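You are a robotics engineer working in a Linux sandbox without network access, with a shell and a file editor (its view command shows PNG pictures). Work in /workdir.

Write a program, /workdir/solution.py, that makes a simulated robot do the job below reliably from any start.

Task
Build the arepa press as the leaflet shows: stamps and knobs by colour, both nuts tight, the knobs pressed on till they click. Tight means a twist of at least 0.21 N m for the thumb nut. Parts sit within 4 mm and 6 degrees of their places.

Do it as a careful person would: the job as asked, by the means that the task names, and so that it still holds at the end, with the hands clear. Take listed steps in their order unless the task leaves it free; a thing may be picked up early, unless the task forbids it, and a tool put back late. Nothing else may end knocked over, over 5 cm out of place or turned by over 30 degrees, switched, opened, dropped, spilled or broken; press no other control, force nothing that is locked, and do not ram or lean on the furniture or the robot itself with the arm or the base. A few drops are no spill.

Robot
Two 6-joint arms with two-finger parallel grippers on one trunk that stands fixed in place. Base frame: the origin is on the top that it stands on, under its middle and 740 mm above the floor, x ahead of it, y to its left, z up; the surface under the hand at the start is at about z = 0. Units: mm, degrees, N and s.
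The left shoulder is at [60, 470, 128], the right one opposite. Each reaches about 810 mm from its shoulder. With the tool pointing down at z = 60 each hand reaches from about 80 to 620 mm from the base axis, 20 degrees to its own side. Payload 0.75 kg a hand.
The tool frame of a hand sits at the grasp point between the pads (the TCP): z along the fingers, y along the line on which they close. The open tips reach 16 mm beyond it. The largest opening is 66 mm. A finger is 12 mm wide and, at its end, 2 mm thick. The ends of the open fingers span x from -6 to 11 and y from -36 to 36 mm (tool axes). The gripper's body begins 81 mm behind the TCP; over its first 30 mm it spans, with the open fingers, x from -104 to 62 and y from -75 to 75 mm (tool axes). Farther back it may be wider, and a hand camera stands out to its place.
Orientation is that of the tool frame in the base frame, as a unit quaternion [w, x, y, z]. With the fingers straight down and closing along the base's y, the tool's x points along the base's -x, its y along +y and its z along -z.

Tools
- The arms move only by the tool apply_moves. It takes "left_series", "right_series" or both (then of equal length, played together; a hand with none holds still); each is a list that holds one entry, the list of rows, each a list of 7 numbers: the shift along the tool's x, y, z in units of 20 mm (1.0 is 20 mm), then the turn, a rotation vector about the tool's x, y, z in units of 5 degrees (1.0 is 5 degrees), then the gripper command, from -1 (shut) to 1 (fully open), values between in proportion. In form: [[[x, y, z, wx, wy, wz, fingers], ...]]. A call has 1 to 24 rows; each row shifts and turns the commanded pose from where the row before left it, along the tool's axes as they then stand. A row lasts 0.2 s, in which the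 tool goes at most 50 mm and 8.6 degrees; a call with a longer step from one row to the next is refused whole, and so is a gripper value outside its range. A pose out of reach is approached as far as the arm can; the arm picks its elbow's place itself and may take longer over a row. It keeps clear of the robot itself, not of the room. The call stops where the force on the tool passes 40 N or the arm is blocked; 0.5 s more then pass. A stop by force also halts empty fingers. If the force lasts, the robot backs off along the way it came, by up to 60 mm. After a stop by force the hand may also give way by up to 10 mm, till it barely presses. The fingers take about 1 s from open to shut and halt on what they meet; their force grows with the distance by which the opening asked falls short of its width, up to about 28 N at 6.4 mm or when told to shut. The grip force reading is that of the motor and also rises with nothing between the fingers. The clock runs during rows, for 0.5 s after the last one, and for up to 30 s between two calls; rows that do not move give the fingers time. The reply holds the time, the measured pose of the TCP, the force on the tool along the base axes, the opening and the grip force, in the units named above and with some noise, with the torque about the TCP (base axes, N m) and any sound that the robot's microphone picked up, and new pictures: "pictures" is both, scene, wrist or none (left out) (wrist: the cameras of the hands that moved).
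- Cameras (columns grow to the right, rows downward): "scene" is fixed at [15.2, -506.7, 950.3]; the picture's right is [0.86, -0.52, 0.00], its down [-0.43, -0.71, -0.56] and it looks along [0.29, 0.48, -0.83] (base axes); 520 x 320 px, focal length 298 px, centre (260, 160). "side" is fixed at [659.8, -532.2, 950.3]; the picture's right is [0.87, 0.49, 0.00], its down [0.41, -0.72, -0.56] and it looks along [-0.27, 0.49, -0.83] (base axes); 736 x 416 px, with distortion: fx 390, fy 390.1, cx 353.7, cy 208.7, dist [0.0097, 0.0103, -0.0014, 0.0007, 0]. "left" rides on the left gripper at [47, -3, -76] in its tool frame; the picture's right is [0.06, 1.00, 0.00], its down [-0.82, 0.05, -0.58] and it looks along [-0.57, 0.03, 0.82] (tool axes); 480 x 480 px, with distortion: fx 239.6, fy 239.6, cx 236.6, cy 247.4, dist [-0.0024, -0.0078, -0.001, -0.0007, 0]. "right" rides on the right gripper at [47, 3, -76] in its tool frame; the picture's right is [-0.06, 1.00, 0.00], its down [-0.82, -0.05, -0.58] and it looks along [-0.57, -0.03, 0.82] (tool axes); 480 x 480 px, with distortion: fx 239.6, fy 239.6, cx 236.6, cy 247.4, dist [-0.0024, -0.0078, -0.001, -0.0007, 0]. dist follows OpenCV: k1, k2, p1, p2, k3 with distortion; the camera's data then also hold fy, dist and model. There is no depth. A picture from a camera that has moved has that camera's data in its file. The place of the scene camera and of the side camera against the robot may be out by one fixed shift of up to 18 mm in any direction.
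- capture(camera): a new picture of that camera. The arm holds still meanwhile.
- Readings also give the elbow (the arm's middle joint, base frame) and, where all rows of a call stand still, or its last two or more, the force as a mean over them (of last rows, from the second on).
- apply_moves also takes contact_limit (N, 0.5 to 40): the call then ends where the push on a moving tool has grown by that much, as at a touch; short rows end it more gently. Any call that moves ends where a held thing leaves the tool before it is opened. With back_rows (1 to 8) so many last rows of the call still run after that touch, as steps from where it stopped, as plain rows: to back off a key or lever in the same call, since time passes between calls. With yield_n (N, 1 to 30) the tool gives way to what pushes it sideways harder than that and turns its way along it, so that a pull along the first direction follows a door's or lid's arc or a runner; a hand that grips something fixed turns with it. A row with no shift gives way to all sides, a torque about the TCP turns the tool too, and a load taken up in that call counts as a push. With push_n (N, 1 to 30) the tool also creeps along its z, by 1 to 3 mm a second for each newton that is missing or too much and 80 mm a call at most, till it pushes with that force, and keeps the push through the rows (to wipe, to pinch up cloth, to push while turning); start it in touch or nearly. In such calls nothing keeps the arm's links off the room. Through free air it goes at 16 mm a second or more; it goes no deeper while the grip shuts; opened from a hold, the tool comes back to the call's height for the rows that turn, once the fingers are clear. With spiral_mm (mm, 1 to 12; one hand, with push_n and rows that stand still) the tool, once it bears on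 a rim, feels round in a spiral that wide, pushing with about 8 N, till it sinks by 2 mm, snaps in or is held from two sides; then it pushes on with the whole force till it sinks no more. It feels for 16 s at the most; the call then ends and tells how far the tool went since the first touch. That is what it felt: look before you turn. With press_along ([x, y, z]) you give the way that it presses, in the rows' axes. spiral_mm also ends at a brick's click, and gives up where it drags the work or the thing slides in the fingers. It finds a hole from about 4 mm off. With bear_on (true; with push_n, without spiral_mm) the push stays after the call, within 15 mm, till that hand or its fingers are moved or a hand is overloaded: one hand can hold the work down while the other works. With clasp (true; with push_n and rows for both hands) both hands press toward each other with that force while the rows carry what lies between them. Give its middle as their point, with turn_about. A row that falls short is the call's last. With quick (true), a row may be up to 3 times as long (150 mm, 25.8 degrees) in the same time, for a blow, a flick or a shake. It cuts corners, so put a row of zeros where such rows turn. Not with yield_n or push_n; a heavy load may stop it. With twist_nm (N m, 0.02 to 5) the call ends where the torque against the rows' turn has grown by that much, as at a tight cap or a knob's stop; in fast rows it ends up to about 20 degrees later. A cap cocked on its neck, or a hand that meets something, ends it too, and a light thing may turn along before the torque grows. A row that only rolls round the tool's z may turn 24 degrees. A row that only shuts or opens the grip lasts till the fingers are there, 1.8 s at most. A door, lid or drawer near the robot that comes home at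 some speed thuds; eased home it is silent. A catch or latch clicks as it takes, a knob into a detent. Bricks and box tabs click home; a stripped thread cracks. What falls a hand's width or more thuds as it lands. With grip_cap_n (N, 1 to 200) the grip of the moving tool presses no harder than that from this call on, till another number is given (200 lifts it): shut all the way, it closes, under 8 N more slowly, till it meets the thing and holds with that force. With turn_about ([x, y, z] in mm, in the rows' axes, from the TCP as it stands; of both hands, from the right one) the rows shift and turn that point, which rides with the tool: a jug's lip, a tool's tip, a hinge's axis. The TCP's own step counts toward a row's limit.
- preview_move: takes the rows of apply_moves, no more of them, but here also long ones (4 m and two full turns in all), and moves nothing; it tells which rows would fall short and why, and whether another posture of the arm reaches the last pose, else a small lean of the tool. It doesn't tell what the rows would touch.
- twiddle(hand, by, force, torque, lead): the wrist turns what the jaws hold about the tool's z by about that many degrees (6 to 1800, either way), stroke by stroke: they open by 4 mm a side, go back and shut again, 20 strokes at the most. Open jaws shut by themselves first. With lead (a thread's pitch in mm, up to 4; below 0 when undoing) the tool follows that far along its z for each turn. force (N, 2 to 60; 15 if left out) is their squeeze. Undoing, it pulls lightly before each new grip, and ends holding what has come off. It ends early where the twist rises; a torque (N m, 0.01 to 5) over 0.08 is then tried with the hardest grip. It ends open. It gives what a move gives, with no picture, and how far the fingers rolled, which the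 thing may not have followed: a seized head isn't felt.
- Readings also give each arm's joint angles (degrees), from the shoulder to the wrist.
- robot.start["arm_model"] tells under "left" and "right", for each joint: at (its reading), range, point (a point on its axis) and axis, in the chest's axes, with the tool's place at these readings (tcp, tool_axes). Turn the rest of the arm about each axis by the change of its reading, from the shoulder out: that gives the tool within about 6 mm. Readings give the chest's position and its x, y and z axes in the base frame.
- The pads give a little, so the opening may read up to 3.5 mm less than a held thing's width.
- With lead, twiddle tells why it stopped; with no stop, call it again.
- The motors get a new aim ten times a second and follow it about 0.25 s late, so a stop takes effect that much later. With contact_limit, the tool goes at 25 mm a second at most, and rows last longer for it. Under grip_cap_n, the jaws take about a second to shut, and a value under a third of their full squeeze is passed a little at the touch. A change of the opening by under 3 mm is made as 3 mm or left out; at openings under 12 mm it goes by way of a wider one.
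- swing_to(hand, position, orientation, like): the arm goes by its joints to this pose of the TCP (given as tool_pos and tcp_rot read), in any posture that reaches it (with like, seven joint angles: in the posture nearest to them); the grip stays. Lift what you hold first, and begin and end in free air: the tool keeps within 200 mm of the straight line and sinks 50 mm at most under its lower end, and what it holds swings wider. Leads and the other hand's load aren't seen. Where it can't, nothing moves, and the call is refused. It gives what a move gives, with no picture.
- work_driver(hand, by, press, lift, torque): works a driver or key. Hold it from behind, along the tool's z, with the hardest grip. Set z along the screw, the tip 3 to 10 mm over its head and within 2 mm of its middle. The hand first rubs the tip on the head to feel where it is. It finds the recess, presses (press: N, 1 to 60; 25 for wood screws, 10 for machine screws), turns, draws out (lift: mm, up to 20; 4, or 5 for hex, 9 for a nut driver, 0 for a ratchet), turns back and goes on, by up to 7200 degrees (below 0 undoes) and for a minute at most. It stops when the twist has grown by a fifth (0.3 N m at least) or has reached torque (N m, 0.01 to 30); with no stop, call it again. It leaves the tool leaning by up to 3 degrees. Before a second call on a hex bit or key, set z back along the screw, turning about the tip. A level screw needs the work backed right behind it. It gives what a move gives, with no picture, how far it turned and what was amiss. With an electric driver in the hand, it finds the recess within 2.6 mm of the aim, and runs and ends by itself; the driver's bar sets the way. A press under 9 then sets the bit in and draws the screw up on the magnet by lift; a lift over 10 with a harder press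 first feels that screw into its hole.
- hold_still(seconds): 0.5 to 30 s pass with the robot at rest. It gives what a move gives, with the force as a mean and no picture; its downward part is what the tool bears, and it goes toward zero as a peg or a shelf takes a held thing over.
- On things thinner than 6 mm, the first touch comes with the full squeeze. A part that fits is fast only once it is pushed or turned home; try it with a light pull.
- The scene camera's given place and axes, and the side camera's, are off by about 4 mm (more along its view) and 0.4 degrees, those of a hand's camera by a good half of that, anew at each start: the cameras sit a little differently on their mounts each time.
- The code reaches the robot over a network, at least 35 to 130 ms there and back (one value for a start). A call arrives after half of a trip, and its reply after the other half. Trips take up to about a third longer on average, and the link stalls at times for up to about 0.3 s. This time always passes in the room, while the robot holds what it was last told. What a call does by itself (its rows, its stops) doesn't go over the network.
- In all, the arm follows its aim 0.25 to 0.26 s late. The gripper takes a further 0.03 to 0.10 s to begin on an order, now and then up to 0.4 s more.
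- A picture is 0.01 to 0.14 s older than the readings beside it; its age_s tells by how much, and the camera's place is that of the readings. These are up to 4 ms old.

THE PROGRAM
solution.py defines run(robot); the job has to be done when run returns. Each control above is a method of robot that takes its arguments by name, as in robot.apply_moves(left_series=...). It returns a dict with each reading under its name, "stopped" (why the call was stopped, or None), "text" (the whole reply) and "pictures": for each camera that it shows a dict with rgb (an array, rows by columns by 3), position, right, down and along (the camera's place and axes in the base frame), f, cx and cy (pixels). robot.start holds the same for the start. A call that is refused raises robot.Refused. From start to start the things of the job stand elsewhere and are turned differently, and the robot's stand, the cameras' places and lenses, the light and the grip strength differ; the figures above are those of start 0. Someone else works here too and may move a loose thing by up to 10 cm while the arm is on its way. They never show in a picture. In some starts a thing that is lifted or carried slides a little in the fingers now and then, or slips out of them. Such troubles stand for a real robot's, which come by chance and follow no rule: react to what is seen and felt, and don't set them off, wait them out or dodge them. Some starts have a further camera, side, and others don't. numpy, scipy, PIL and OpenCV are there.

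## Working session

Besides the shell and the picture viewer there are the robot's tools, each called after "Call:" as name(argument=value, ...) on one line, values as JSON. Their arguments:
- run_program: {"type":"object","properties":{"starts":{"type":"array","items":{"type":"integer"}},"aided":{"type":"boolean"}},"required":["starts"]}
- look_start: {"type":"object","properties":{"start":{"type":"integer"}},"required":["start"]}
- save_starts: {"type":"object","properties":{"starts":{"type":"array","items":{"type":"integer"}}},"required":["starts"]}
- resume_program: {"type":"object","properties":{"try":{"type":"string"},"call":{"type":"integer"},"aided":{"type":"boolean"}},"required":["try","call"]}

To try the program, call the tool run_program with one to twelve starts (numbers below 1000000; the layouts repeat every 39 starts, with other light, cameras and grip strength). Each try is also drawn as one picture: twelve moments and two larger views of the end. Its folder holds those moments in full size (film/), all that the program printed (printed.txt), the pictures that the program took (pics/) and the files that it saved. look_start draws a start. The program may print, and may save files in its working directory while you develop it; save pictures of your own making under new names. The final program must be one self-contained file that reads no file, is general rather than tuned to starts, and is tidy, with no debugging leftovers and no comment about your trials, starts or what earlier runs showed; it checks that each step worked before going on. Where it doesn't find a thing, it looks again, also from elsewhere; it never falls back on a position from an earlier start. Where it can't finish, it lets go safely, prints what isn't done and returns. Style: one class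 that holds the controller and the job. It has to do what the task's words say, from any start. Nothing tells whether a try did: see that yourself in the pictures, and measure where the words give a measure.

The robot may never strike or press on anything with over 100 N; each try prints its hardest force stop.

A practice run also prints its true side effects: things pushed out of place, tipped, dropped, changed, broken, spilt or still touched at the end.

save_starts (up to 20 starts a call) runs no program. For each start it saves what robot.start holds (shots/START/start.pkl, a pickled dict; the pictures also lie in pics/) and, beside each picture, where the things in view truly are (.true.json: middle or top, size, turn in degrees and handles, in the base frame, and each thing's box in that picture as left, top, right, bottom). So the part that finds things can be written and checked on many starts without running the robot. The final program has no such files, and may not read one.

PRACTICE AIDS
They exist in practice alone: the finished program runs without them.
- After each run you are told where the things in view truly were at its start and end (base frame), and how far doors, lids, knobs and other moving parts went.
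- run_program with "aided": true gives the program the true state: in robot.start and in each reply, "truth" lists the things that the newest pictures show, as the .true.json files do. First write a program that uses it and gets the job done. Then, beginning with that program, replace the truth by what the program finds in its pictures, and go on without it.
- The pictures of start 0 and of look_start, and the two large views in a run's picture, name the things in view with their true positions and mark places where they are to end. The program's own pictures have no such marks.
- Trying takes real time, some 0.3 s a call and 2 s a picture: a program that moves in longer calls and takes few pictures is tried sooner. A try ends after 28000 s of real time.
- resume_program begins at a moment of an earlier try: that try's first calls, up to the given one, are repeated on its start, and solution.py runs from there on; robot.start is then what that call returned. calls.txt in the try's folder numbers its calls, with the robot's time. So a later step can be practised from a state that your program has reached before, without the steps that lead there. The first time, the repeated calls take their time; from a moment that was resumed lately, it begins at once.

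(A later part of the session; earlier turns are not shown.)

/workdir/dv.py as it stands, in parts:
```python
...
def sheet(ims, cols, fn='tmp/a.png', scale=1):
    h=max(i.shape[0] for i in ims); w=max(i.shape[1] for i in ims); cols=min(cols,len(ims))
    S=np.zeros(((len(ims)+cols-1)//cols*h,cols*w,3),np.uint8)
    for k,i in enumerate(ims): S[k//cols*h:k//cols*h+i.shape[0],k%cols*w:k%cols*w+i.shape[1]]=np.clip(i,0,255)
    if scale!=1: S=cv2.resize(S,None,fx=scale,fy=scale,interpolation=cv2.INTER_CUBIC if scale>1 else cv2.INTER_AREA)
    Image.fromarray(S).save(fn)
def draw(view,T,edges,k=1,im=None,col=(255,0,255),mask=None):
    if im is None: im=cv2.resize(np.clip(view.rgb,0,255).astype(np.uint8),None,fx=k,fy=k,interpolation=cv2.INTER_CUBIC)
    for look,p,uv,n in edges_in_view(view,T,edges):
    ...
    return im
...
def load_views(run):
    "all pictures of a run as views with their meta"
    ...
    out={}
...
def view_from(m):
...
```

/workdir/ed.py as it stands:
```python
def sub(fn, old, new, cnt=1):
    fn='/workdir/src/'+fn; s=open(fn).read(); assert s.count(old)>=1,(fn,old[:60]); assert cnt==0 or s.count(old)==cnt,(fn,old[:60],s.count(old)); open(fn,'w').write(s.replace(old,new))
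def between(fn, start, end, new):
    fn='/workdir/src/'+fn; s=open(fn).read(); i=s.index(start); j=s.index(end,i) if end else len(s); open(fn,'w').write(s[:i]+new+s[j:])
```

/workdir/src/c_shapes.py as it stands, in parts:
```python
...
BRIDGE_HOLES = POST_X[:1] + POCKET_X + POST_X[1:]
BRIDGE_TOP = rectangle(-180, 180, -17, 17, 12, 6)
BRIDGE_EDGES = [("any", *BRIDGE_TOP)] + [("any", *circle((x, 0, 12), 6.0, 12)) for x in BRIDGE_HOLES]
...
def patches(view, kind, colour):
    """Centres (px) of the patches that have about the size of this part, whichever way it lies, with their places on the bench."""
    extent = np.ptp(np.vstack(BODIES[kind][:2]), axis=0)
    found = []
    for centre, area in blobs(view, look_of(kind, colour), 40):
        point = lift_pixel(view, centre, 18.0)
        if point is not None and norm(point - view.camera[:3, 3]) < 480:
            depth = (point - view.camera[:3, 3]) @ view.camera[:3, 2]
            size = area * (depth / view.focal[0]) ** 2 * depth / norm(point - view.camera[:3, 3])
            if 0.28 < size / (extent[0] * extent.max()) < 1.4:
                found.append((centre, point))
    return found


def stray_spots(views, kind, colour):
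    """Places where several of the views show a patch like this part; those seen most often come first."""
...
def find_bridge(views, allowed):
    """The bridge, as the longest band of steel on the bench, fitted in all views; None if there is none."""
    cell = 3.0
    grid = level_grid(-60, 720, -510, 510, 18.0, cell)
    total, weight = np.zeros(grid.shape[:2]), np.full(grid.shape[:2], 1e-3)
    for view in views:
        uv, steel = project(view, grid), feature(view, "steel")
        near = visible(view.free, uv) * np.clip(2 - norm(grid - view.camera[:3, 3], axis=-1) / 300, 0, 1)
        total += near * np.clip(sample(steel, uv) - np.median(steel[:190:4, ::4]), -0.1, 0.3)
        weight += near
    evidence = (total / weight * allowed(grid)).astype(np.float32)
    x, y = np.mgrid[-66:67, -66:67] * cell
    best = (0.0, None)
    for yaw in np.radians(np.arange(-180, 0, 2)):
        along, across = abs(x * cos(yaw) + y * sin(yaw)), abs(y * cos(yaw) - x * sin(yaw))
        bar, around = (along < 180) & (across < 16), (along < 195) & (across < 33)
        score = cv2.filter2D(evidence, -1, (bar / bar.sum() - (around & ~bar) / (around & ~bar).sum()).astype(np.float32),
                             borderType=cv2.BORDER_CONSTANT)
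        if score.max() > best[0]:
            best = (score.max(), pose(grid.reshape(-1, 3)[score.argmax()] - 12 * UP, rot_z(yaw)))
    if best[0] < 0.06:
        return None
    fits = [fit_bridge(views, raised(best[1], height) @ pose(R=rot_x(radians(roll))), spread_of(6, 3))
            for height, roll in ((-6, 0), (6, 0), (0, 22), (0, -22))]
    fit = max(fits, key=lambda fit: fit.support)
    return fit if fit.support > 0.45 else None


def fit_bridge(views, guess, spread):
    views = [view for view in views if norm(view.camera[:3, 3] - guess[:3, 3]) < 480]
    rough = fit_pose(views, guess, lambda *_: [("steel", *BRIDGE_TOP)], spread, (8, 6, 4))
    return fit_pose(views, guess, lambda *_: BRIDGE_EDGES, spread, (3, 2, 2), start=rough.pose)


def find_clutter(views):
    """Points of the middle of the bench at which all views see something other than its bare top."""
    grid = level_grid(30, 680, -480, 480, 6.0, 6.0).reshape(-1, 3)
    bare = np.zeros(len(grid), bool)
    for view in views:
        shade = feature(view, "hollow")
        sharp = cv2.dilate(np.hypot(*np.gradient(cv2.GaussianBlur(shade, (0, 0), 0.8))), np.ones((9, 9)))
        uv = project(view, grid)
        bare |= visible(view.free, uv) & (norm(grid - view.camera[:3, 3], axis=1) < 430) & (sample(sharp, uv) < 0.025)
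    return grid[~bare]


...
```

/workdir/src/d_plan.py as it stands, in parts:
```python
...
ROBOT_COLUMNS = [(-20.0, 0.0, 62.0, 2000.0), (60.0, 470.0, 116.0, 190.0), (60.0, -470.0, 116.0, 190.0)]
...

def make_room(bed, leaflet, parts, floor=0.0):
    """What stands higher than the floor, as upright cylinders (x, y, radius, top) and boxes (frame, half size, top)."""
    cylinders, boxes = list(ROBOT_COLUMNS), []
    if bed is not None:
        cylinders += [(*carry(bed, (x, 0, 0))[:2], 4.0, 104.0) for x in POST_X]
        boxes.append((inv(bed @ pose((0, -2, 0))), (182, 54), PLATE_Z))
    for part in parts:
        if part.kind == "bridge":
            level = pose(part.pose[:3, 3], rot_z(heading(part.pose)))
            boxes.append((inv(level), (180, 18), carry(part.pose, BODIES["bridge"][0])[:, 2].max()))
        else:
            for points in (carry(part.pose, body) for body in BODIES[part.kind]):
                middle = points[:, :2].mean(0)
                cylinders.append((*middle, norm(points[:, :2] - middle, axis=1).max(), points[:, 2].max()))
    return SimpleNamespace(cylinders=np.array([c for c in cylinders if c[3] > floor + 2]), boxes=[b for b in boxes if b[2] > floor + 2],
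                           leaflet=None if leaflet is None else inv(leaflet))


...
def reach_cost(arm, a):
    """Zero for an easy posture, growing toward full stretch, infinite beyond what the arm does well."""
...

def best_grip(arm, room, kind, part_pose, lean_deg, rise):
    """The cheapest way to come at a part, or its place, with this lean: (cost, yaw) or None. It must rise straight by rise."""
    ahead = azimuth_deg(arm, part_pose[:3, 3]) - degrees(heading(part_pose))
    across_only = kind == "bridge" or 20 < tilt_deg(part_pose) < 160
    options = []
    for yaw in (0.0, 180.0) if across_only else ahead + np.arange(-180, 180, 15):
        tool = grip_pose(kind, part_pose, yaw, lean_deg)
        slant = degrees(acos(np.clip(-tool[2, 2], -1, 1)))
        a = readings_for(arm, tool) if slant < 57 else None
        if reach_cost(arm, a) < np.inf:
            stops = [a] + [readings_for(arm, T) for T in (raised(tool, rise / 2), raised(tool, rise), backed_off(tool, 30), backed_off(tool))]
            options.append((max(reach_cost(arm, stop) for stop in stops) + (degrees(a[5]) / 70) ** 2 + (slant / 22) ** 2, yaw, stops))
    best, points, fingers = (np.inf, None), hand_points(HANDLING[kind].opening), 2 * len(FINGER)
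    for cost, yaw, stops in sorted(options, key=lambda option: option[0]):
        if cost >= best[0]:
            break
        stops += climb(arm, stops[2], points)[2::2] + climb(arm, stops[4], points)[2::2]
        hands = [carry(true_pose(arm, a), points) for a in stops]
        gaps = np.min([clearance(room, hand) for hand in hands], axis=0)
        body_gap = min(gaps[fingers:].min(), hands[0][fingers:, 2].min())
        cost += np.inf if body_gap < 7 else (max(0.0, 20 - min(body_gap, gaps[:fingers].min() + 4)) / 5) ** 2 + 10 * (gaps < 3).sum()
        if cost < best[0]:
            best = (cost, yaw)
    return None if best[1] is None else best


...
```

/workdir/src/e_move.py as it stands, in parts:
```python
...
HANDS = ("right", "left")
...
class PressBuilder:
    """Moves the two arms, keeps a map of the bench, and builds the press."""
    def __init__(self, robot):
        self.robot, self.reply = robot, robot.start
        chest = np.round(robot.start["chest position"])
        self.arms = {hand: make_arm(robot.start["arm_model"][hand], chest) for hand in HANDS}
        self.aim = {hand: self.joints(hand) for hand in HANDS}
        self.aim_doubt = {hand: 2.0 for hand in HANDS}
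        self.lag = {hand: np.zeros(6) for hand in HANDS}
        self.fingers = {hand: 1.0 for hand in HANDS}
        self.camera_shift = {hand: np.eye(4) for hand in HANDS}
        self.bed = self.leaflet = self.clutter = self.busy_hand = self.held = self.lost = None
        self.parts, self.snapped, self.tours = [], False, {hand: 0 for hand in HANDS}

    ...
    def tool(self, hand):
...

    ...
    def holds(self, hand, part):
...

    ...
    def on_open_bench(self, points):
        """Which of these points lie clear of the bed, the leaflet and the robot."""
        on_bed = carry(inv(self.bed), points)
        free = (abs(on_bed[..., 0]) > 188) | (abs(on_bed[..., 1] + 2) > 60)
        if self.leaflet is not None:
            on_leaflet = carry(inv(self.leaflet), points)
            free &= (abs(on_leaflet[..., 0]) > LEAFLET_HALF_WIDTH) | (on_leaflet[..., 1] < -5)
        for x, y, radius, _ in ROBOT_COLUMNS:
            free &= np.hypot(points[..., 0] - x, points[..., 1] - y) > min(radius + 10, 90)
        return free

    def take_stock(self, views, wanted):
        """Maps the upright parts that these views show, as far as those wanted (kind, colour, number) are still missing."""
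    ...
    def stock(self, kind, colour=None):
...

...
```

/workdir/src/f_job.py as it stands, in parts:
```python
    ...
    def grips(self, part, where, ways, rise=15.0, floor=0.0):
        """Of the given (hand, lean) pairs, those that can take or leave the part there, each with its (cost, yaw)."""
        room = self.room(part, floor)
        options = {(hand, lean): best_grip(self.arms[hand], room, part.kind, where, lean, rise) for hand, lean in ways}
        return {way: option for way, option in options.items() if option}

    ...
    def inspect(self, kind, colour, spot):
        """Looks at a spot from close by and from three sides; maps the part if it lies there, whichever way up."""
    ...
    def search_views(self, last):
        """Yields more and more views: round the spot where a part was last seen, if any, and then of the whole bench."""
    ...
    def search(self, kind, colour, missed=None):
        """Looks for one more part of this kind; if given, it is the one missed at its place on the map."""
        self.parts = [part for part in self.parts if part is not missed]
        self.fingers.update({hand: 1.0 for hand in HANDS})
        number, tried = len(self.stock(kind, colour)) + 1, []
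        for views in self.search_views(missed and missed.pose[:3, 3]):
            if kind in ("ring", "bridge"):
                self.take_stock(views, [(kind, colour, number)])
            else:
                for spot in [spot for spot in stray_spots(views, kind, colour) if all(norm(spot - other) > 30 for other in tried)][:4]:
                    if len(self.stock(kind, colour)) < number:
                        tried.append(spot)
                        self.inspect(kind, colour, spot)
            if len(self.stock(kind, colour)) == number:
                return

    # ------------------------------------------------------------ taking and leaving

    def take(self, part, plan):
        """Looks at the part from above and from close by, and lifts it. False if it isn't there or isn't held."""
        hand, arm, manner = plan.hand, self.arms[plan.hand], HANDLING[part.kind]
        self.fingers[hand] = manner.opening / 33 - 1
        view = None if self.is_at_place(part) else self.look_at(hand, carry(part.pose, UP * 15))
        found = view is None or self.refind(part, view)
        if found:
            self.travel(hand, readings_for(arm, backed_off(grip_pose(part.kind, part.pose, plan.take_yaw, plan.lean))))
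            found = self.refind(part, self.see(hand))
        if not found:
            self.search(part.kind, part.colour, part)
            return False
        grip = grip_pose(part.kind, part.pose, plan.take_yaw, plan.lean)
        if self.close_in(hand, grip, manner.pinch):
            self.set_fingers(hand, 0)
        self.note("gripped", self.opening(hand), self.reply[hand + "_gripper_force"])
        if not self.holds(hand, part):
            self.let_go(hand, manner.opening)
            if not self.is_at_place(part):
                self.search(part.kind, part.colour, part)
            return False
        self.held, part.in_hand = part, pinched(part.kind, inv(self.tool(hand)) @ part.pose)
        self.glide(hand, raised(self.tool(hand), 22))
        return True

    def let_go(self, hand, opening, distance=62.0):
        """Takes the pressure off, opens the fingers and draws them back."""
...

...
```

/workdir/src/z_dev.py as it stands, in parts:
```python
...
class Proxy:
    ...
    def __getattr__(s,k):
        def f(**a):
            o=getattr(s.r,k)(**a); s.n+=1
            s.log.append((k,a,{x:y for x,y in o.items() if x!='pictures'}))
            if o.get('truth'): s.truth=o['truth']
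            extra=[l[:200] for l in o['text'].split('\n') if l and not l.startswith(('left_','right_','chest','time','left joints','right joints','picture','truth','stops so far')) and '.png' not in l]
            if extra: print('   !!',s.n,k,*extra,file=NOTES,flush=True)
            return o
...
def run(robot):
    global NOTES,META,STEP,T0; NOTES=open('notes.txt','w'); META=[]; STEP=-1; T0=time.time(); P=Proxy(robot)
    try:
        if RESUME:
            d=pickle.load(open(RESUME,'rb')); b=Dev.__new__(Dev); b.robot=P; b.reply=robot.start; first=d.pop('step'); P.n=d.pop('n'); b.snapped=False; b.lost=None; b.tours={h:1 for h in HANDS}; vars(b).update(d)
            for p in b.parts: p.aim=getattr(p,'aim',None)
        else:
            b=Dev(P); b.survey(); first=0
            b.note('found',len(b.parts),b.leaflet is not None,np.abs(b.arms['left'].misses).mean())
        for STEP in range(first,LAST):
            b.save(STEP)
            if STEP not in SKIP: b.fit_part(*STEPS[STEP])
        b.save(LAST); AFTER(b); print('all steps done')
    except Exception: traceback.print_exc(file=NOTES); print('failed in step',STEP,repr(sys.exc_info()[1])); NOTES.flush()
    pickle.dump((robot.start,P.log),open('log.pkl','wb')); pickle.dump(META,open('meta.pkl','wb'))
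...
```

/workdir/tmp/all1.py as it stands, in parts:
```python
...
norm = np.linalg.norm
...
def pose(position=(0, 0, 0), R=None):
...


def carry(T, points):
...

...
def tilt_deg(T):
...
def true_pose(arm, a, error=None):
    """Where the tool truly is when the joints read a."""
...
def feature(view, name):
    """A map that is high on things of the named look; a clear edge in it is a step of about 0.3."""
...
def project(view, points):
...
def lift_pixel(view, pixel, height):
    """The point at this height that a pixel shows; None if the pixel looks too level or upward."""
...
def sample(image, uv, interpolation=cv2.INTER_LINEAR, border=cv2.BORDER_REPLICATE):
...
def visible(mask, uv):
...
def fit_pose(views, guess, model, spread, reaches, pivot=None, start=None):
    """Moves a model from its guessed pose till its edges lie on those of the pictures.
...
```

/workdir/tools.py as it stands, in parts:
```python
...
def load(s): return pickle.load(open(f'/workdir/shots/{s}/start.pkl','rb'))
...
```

View /workdir/tmp/a.png

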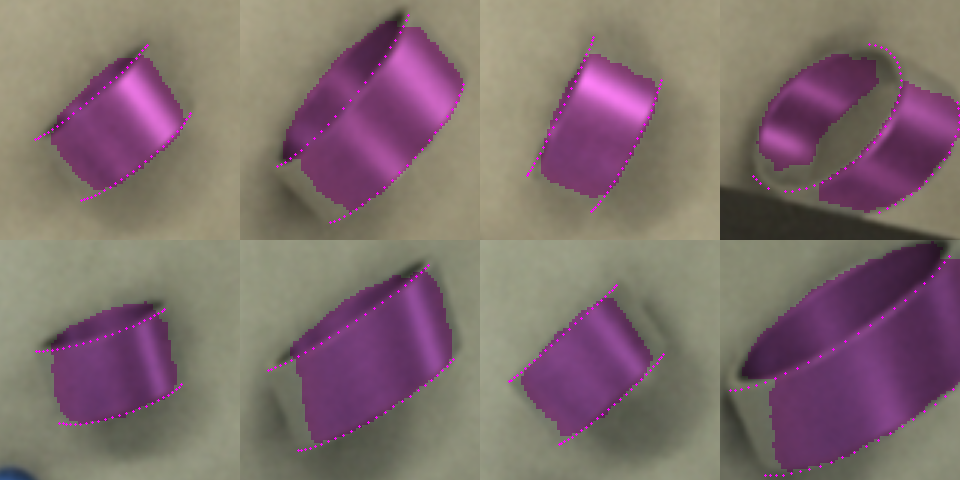

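```bash
cd /workdir && python - <<'E'
from ed import *
sub('c_shapes.py','point = lift_pixel(view, centre, 18.0)','point = lift_pixel(view, centre, 42.0 if kind == "ring" else 18.0)')
E
for s in 30 32 33 34 35 36; do sed -n '/FIRST bridge/,$p' runs/021_start$s/notes.txt | grep -v -e close_in -e detour | sed 's/  */ /g' | cut -c1-130 | tr '\n' ';'; echo; done
cat > h6.py <<'E'
from dv import *
ims=[]
for s in (33,34,35):
    run=f'021_start{s}'; M=load_views(run); n0=int([l for l in open(f'runs/{run}/notes.txt') if 'RELEASE' in l][-1].split()[0]); ns=[n for n in M if n>n0][:3]
    print([(t['centre'],t['tilt'],t['yaw']) for t in M[ns[0]].truth if 'bridge' in t['name']])
    for n in ns:
        v=view_from(M[n]); P=[p for p in M[n].parts if p.kind=='bridge']
        ims.append(draw(v,P[0].pose if P else np.eye(4),BRIDGE_EDGES if P else [])[:300])
sheet(ims,3)
E
python h6.py
```

```text
 500 FIRST bridge None [195.2 -28.1 11.5] left 0; 504 refind [-0.3 0.6 -2.1] 143 0.91; 506 refind [-0. -0.4 -0.8] 136 0.87; 509 gripped 33.5 33.4; 511 RELEASE [199.3 -20.6 68.2]; 519 refind [-0.8 -0.1 1.6] 145 0.81; 519 RESULT bridge None [15] [(0, [212.0, -25.0, 18.0])] 18;
 627 FIRST bridge None [ 240.3 -249.7 8.3] right 0; 631 refind [-0.4 0.8 -2.6] 123 0.91; 633 refind [-0.3 0.8 -0.3] 136 0.79; 636 gripped 33.6 26.2; 638 RELEASE [ 236.9 -252.4 88.5]; 643 refind [ 0.3 -0.8 0.7] 153 0.9; 643 RESULT bridge None [4] [(3, [239.0, -259.0, 15.0])] 7;
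 815 FIRST bridge None [277. -89.2 -0.1] right 0; !! 816 apply_moves hardest press of base, trunk or arm so far: 33 N; !! 817 apply_moves hardest press of base, trunk or arm so far: 33 N; 817 refind [-0.7 0.7 -1.3] 141 0.76; !! 818 apply_moves hardest press of base, trunk or arm so far: 33 N; !! 819 apply_moves hardest press of base, trunk or arm so far: 33 N; 819 refind [-0.5 0.7 -1. ] 135 0.81; !! 820 apply_moves hardest press of base, trunk or arm so far: 33 N; !! 821 apply_moves hardest press of base, trunk or arm so far: 33 N; !! 822 apply_moves hardest press of base, trunk or arm so far: 33 N; !! 823 apply_moves hardest press of base, trunk or arm so far: 33 N; !! 824 apply_moves hardest press of base, trunk or arm so far: 33 N; 824 gripped 33.7 32.0; !! 825 apply_moves hardest press of base, trunk or arm so far: 33 N; !! 826 apply_moves hardest press of base, trunk or arm so far: 33 N; 826 RELEASE [275.7 -91.8 61.7]; !! 827 apply_moves hardest press of base, trunk or arm so far: 33 N; !! 828 apply_moves hardest press of base, trunk or arm so far: 33 N; !! 829 apply_moves hardest press of base, trunk or arm so far: 33 N; !! 830 apply_moves hardest press of base, trunk or arm so far: 33 N; !! 831 apply_moves hardest press of base, trunk or arm so far: 33 N; 831 refind [ 0.2 0.5 -0.6] 162 0.42; !! 832 apply_moves hardest press of base, trunk or arm so far: 33 N; !! 833 apply_moves hardest press of base, trunk or arm so far: 33 N; !! 834 apply_moves the left forearm leant on something, up to 20 N hardest press of base, trunk or arm so far: 33 N stopped in ro; 834 TROUBLE the right hand was stopped on its way: stopped in row 9 (left hand): the arm was blocked; the commanded pose is now t; 834 RESULT bridge None [1, 'unseen', 'trouble', 'notfound'] [(0, [276.0, -97.0, 6.0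])] 13; !! 835 apply_moves hardest press of base, trunk or arm so far: 33 N;
 662 FIRST bridge None [ 200.6 -113.2 2.2] right 0; 665 refind [ 1.2 0. -3.2] 149 0.79; 667 refind [ 0.7 1. -1.6] 138 0.91; 670 gripped 33.7 27.6; 672 RELEASE [ 198.6 -117.1 73. ]; 677 refind [-0.4 -0.5 0.4] 152 0.53; 681 refind [ 0.1 -0.5 0.5] 151 0.5; 685 refind [-0.8 -1.3 -0.4] 146 0.53; 689 refind [ 0.5 -0. -0.4] 150 0.53; 693 refind [ 0.6 0. -0.4] 150 0.53; 697 refind [-0.1 -0.4 -0.5] 146 0.53; 699 RESULT bridge None [1, 'unseen', 1, 'unseen', 2, 'unseen', 2, 'unseen', 2, 'unseen', 3, 'unseen'] [(1, [200.0, -119.0, 8.0])];
 603 FIRST bridge None [ 303.5 -156.3 11.9] right 0; 607 refind [ 0.1 -0.6 0.5] 115 0.78; 609 refind [-0.5 1.4 -2.4] 137 0.83; 612 gripped 33.7 28.8; 614 RELEASE [ 299. -159.6 83. ]; 619 refind [ 0.9 -4. 0.6] 140 0.54; 623 refind [0.1 0.5 0.6] 134 0.66; 623 RESULT bridge None [3, 'unseen', 14] [] 13;
 609 FIRST bridge None [213.7 27.7 -0.6] left 0; 611 refind [-0.3 2. 0.7] 145 0.83; 613 refind [-0.2 -1.1 -2.7] 137 0.87; 616 gripped 33.7 31.3; 618 RELEASE [219.5 38.5 62.6]; 625 refind [ 0.6 -6.5 1.2] 145 0.63; 625 RESULT bridge None [20] [] 17;
[([276.0, -97.0, 6.0], 0, -87.0)]
[([200.0, -119.0, 8.0], 1, 55.0)]
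[([274.0, -156.0, 18.0], 0, -84.0)]
```

View /workdir/tmp/a.png

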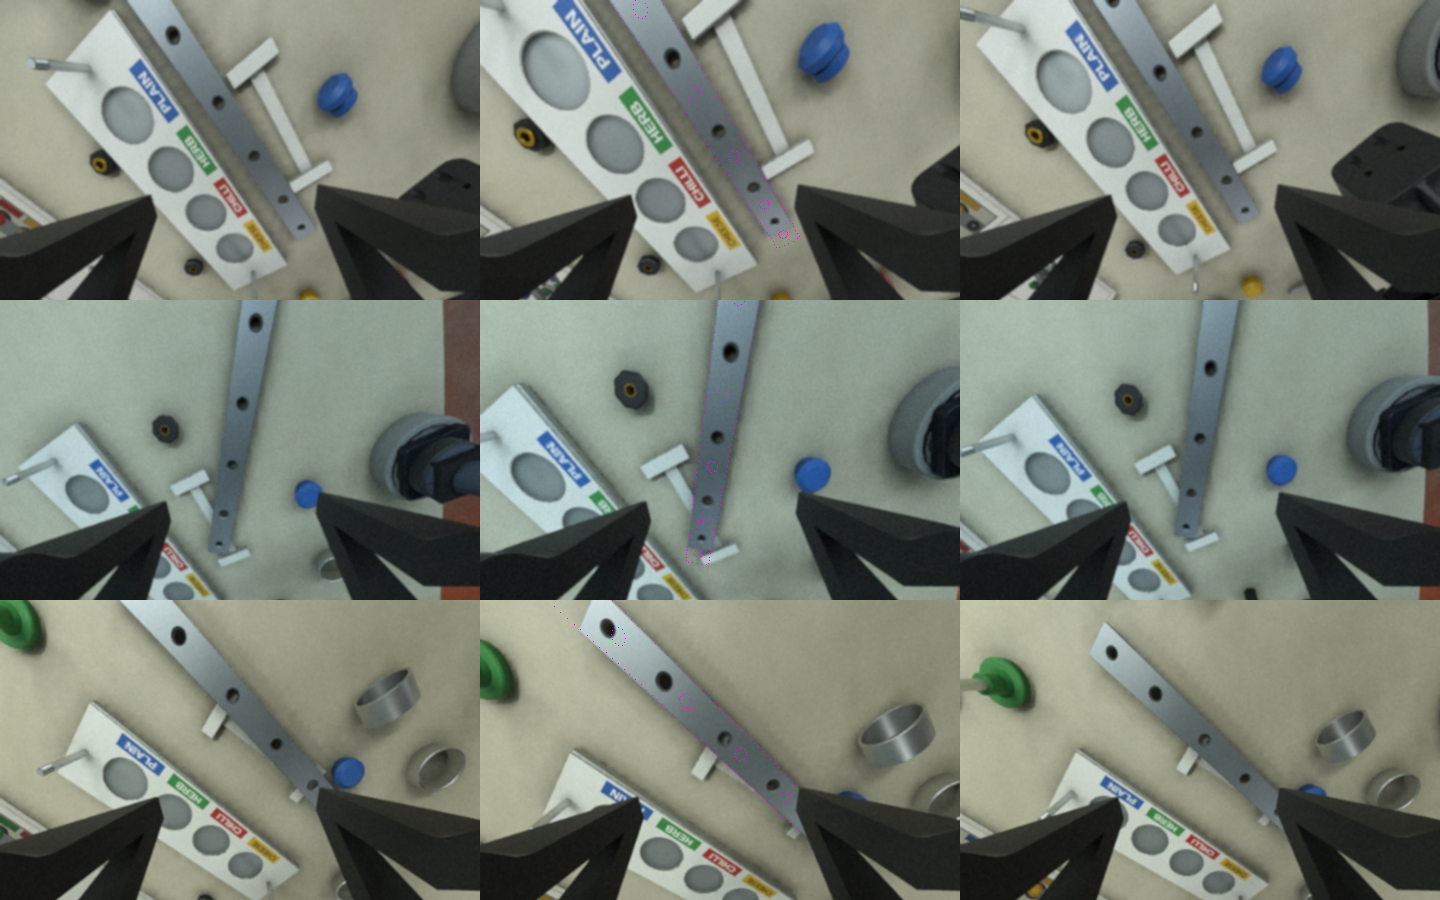

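```bash
cd /workdir && python - <<'E'
from ed import *
between('c_shapes.py','def fit_bridge','def find_clutter','''def fit_bridge(views, guess, spread):
    """Fits the bridge: first its sides, then its place along them by the dark holes, then all together."""
    views = [view for view in views if norm(view.camera[:3, 3] - guess[:3, 3]) < 480]
    rough = fit_pose(views, guess, lambda *_: [("steel", *BRIDGE_TOP)], spread, (8, 6, 4)).pose
    slides = np.arange(-60.0, 61.0)
    probes = np.array([[[(x + slide + aside, 0, 12) for aside in (-11, -3, 3, 11)] for x in BRIDGE_HOLES] for slide in slides])
    score = -1e-3 * abs(slides)
    for view in views:
        uv = project(view, carry(rough, probes))
        contrast = sample(feature(view, "hollow"), uv) @ (-0.5, 0.5, 0.5, -0.5)
        score += (np.clip(contrast, -0.2, 1.0) * visible(view.free, uv).all(-1)).sum(1)
    slide = pose((slides[score.argmax()], 0, 0))
    return fit_pose(views, guess @ slide, lambda *_: BRIDGE_EDGES, spread, (3, 2, 2), start=rough @ slide)


''')
sub('d_plan.py','def best_grip(arm, room, kind, part_pose, lean_deg, rise):','def best_grip(arm, room, kind, part_pose, lean_deg, rise, failed):')
sub('d_plan.py','''(cost, yaw) or None. It must rise straight by rise."""''','''(cost, yaw) or None.

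    The tool must be able to rise straight by rise. Grips like the failed ones (tool poses) cost more."""''')
sub('d_plan.py','''            options.append((max(reach_cost(arm, stop) for stop in stops) + (degrees(a[5]) / 70) ** 2 + (slant / 22) ** 2, yaw, stops))
''','''            cost = max(reach_cost(arm, stop) for stop in stops) + (degrees(a[5]) / 70) ** 2 + (slant / 22) ** 2
            cost += 5 * sum(norm((T - tool)[:3, 3]) < 20 and norm((T - tool)[:3, :3]) < 0.6 for T in failed)
            options.append((cost, yaw, stops))
''')
sub('f_job.py','where, lean, rise) for hand','where, lean, rise, self.failed_grips) for hand')
sub('e_move.py','self.parts, self.snapped, self.tours = [], False, {hand: 0 for hand in HANDS}','self.parts, self.failed_grips, self.snapped, self.tours = [], [], False, {hand: 0 for hand in HANDS}')
sub('f_job.py','''        if not self.holds(hand, part):
            self.let_go(hand, manner.opening)
''','''        if not self.holds(hand, part):
            self.failed_grips.append(grip)
            self.let_go(hand, manner.opening)
''')
between('f_job.py','''        for views in self.search_views(missed and''','''    # ------------------------------------------------------------ taking''','''        for views in self.search_views(missed and missed.pose[:3, 3]):
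            if kind == "ring" or (kind == "bridge" and len(views) > 3):
                self.take_stock(views, [(kind, colour, number)])
            spots = [] if kind == "bridge" else filter(in_work_area, stray_spots(views, kind, colour))
            for spot in [spot for spot in spots if all(norm(spot - other) > 30 for other in tried)][:4]:
                if len(self.stock(kind, colour)) < number:
                    tried.append(spot)
                    self.inspect(kind, colour, spot)
            if len(self.stock(kind, colour)) == number:
                return

''')
sub('e_move.py','''        free = (abs(on_bed[..., 0]) > 188) | (abs(on_bed[..., 1] + 2) > 60)
''','''        free = in_work_area(points) & ((abs(on_bed[..., 0]) > 188) | (abs(on_bed[..., 1] + 2) > 60))
''')
sub('e_move.py','''        for x, y, radius, _ in ROBOT_COLUMNS:
            free &= np.hypot(points[..., 0] - x, points[..., 1] - y) > min(radius + 10, 90)
''','')
sub('d_plan.py','''def make_room(''','''def in_work_area(points):
    """Which of these points lie before the robot and clear of its feet."""
    clear = [np.hypot(points[..., 0] - x, points[..., 1] - y) > min(radius + 10, 90) for x, y, radius, _ in ROBOT_COLUMNS]
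    return (points[..., 0] > -20) & (abs(points[..., 1]) < 570) & np.all(clear, axis=0)


def make_room(''')
E
cat > h7.py <<'E'
from dv import *
for s in (30,32,33,34,35,36):
    run=f'021_start{s}'; M=load_views(run); n0=int([l for l in open(f'runs/{run}/notes.txt') if 'RELEASE' in l][-1].split()[0])
    for ns in ([n for n in M if n>n0][:1],[n for n in M if n>n0][:4],[n for n in M if M[n].step==-1]):
        b=SimpleNamespace(bed=M[max(M)].bed,leaflet=None); V=[view_from(M[n]) for n in ns]
        if M[ns[0]].step==-1:
            S=pickle.load(open(f'runs/{run}/state00.pkl','rb'))
            for v in V: v.mount=M[max(n for n in M if M[n].hand==v.hand)].mount; v.tool=true_pose(S['arms'][v.hand],v.joints); v.camera=v.tool@v.mount
        f=find_bridge(V,lambda p:PressBuilder.on_open_bench(b,p))
        print(s,len(ns),f and (round(f.support,2),carry(f.pose,(0,0,6)).round(),round(tilt_deg(f.pose))),[t['centre'] for n in ns for t in M[n].truth if 'bridge' in t['name']][:1])
E
python h7.py | sed 's/np.float64//; s/array//; s/  */ /g'
```

```text
30 1 ((0.89), ([216., -26., 13.]), 2) [[212.0, -25.0, 18.0]]
30 2 ((0.86), ([217., -27., 19.]), 15) [[212.0, -25.0, 18.0]]
30 28 ((0.83), ([195., -28., 17.]), 1) [[191.0, -27.0, 18.0]]
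32 1 ((0.86), ([ 241., -255., 9.]), 4) [[239.0, -259.0, 15.0]]
32 2 ((0.87), ([ 242., -256., 9.]), 4) [[239.0, -259.0, 15.0]]
32 27 ((0.83), ([ 240., -250., 14.]), 3) [[239.0, -253.0, 15.0]]
33 1 ((0.77), ([277., -92., 8.]), 21) [[276.0, -97.0, 6.0]]
33 3 ((0.78), ([275., -93., 7.]), 9) [[276.0, -97.0, 6.0]]
33 28 ((0.8), ([277., -89., 6.]), 2) [[278.0, -94.0, 6.0]]
34 1 ((0.79), ([ 198., -118., 6.]), 4) [[200.0, -119.0, 8.0]]
34 4 ((0.8), ([ 199., -118., 6.]), 11) [[200.0, -119.0, 8.0]]
34 28 ((0.78), ([ 201., -113., 8.]), 1) [[202.0, -115.0, 9.0]]
35 1 ((0.86), ([ 277., -161., 13.]), 3) [[274.0, -156.0, 18.0]]
35 4 ((0.86), ([ 276., -161., 19.]), 7) [[274.0, -156.0, 18.0]]
35 28 ((0.83), ([ 303., -157., 18.]), 0) [[302.0, -152.0, 18.0]]
36 1 ((0.9), ([220., 37., 8.]), 2) [[215.0, 39.0, 6.0]]
36 2 ((0.87), ([220., 37., 6.]), 1) [[215.0, 39.0, 6.0]]
36 28 ((0.92), ([214., 28., 6.]), 1) [[208.0, 29.0, 6.0]]
```

```bash
cd /workdir && python - <<'E'
from ed import *
sub('c_shapes.py','''    fit = max(fits, key=lambda fit: fit.support)
    return fit if fit.support > 0.45''','''    fit = max(fits, key=lambda fit: fit.support - 0.005 * tilt_deg(fit.pose))
    return fit if fit.support > 0.45''')
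sub('z_dev.py',"'truth','stops so far'","'truth','stops so far','hardest press'")
sub('z_dev.py',"b.snapped=False;","b.snapped=False; b.failed_grips=[];")
E
./mk && time python mock.py 0 1 2>&1 | tail -5 | cut -c1-300
```

```text
0 (17): rinl0:7.8 gap (0, 15, ['bring', 'insert', 'glide', 'drive'], array([412., 143.,  18.]), -424) rinl0:0.3 gap (0, 34, ['bring', 'insert', 'glide', 'drive'], array([414.,  69.,  17.]), -424) rinr10:0.4 gap (0, 55, ['bring', 'insert', 'glide', 'drive'], array([372.,   3.,  18.]), -424) rinr45:21

1 (17): rinl10:2.8 gap (0, 15, ['bring', 'insert', 'glide', 'drive'], array([408., 118.,  19.]), -424) rinl10:0.7 gap (0, 35, ['bring', 'insert', 'glide', 'drive'], array([449.,  34.,  18.]), -424) rinr20:1.7 gap (0, 55, ['bring', 'insert', 'glide', 'drive'], array([402., -35.,  21.]), -420) rinr0:1
real	0m54.300s
user	0m53.698s
sys	0m0.702s
```

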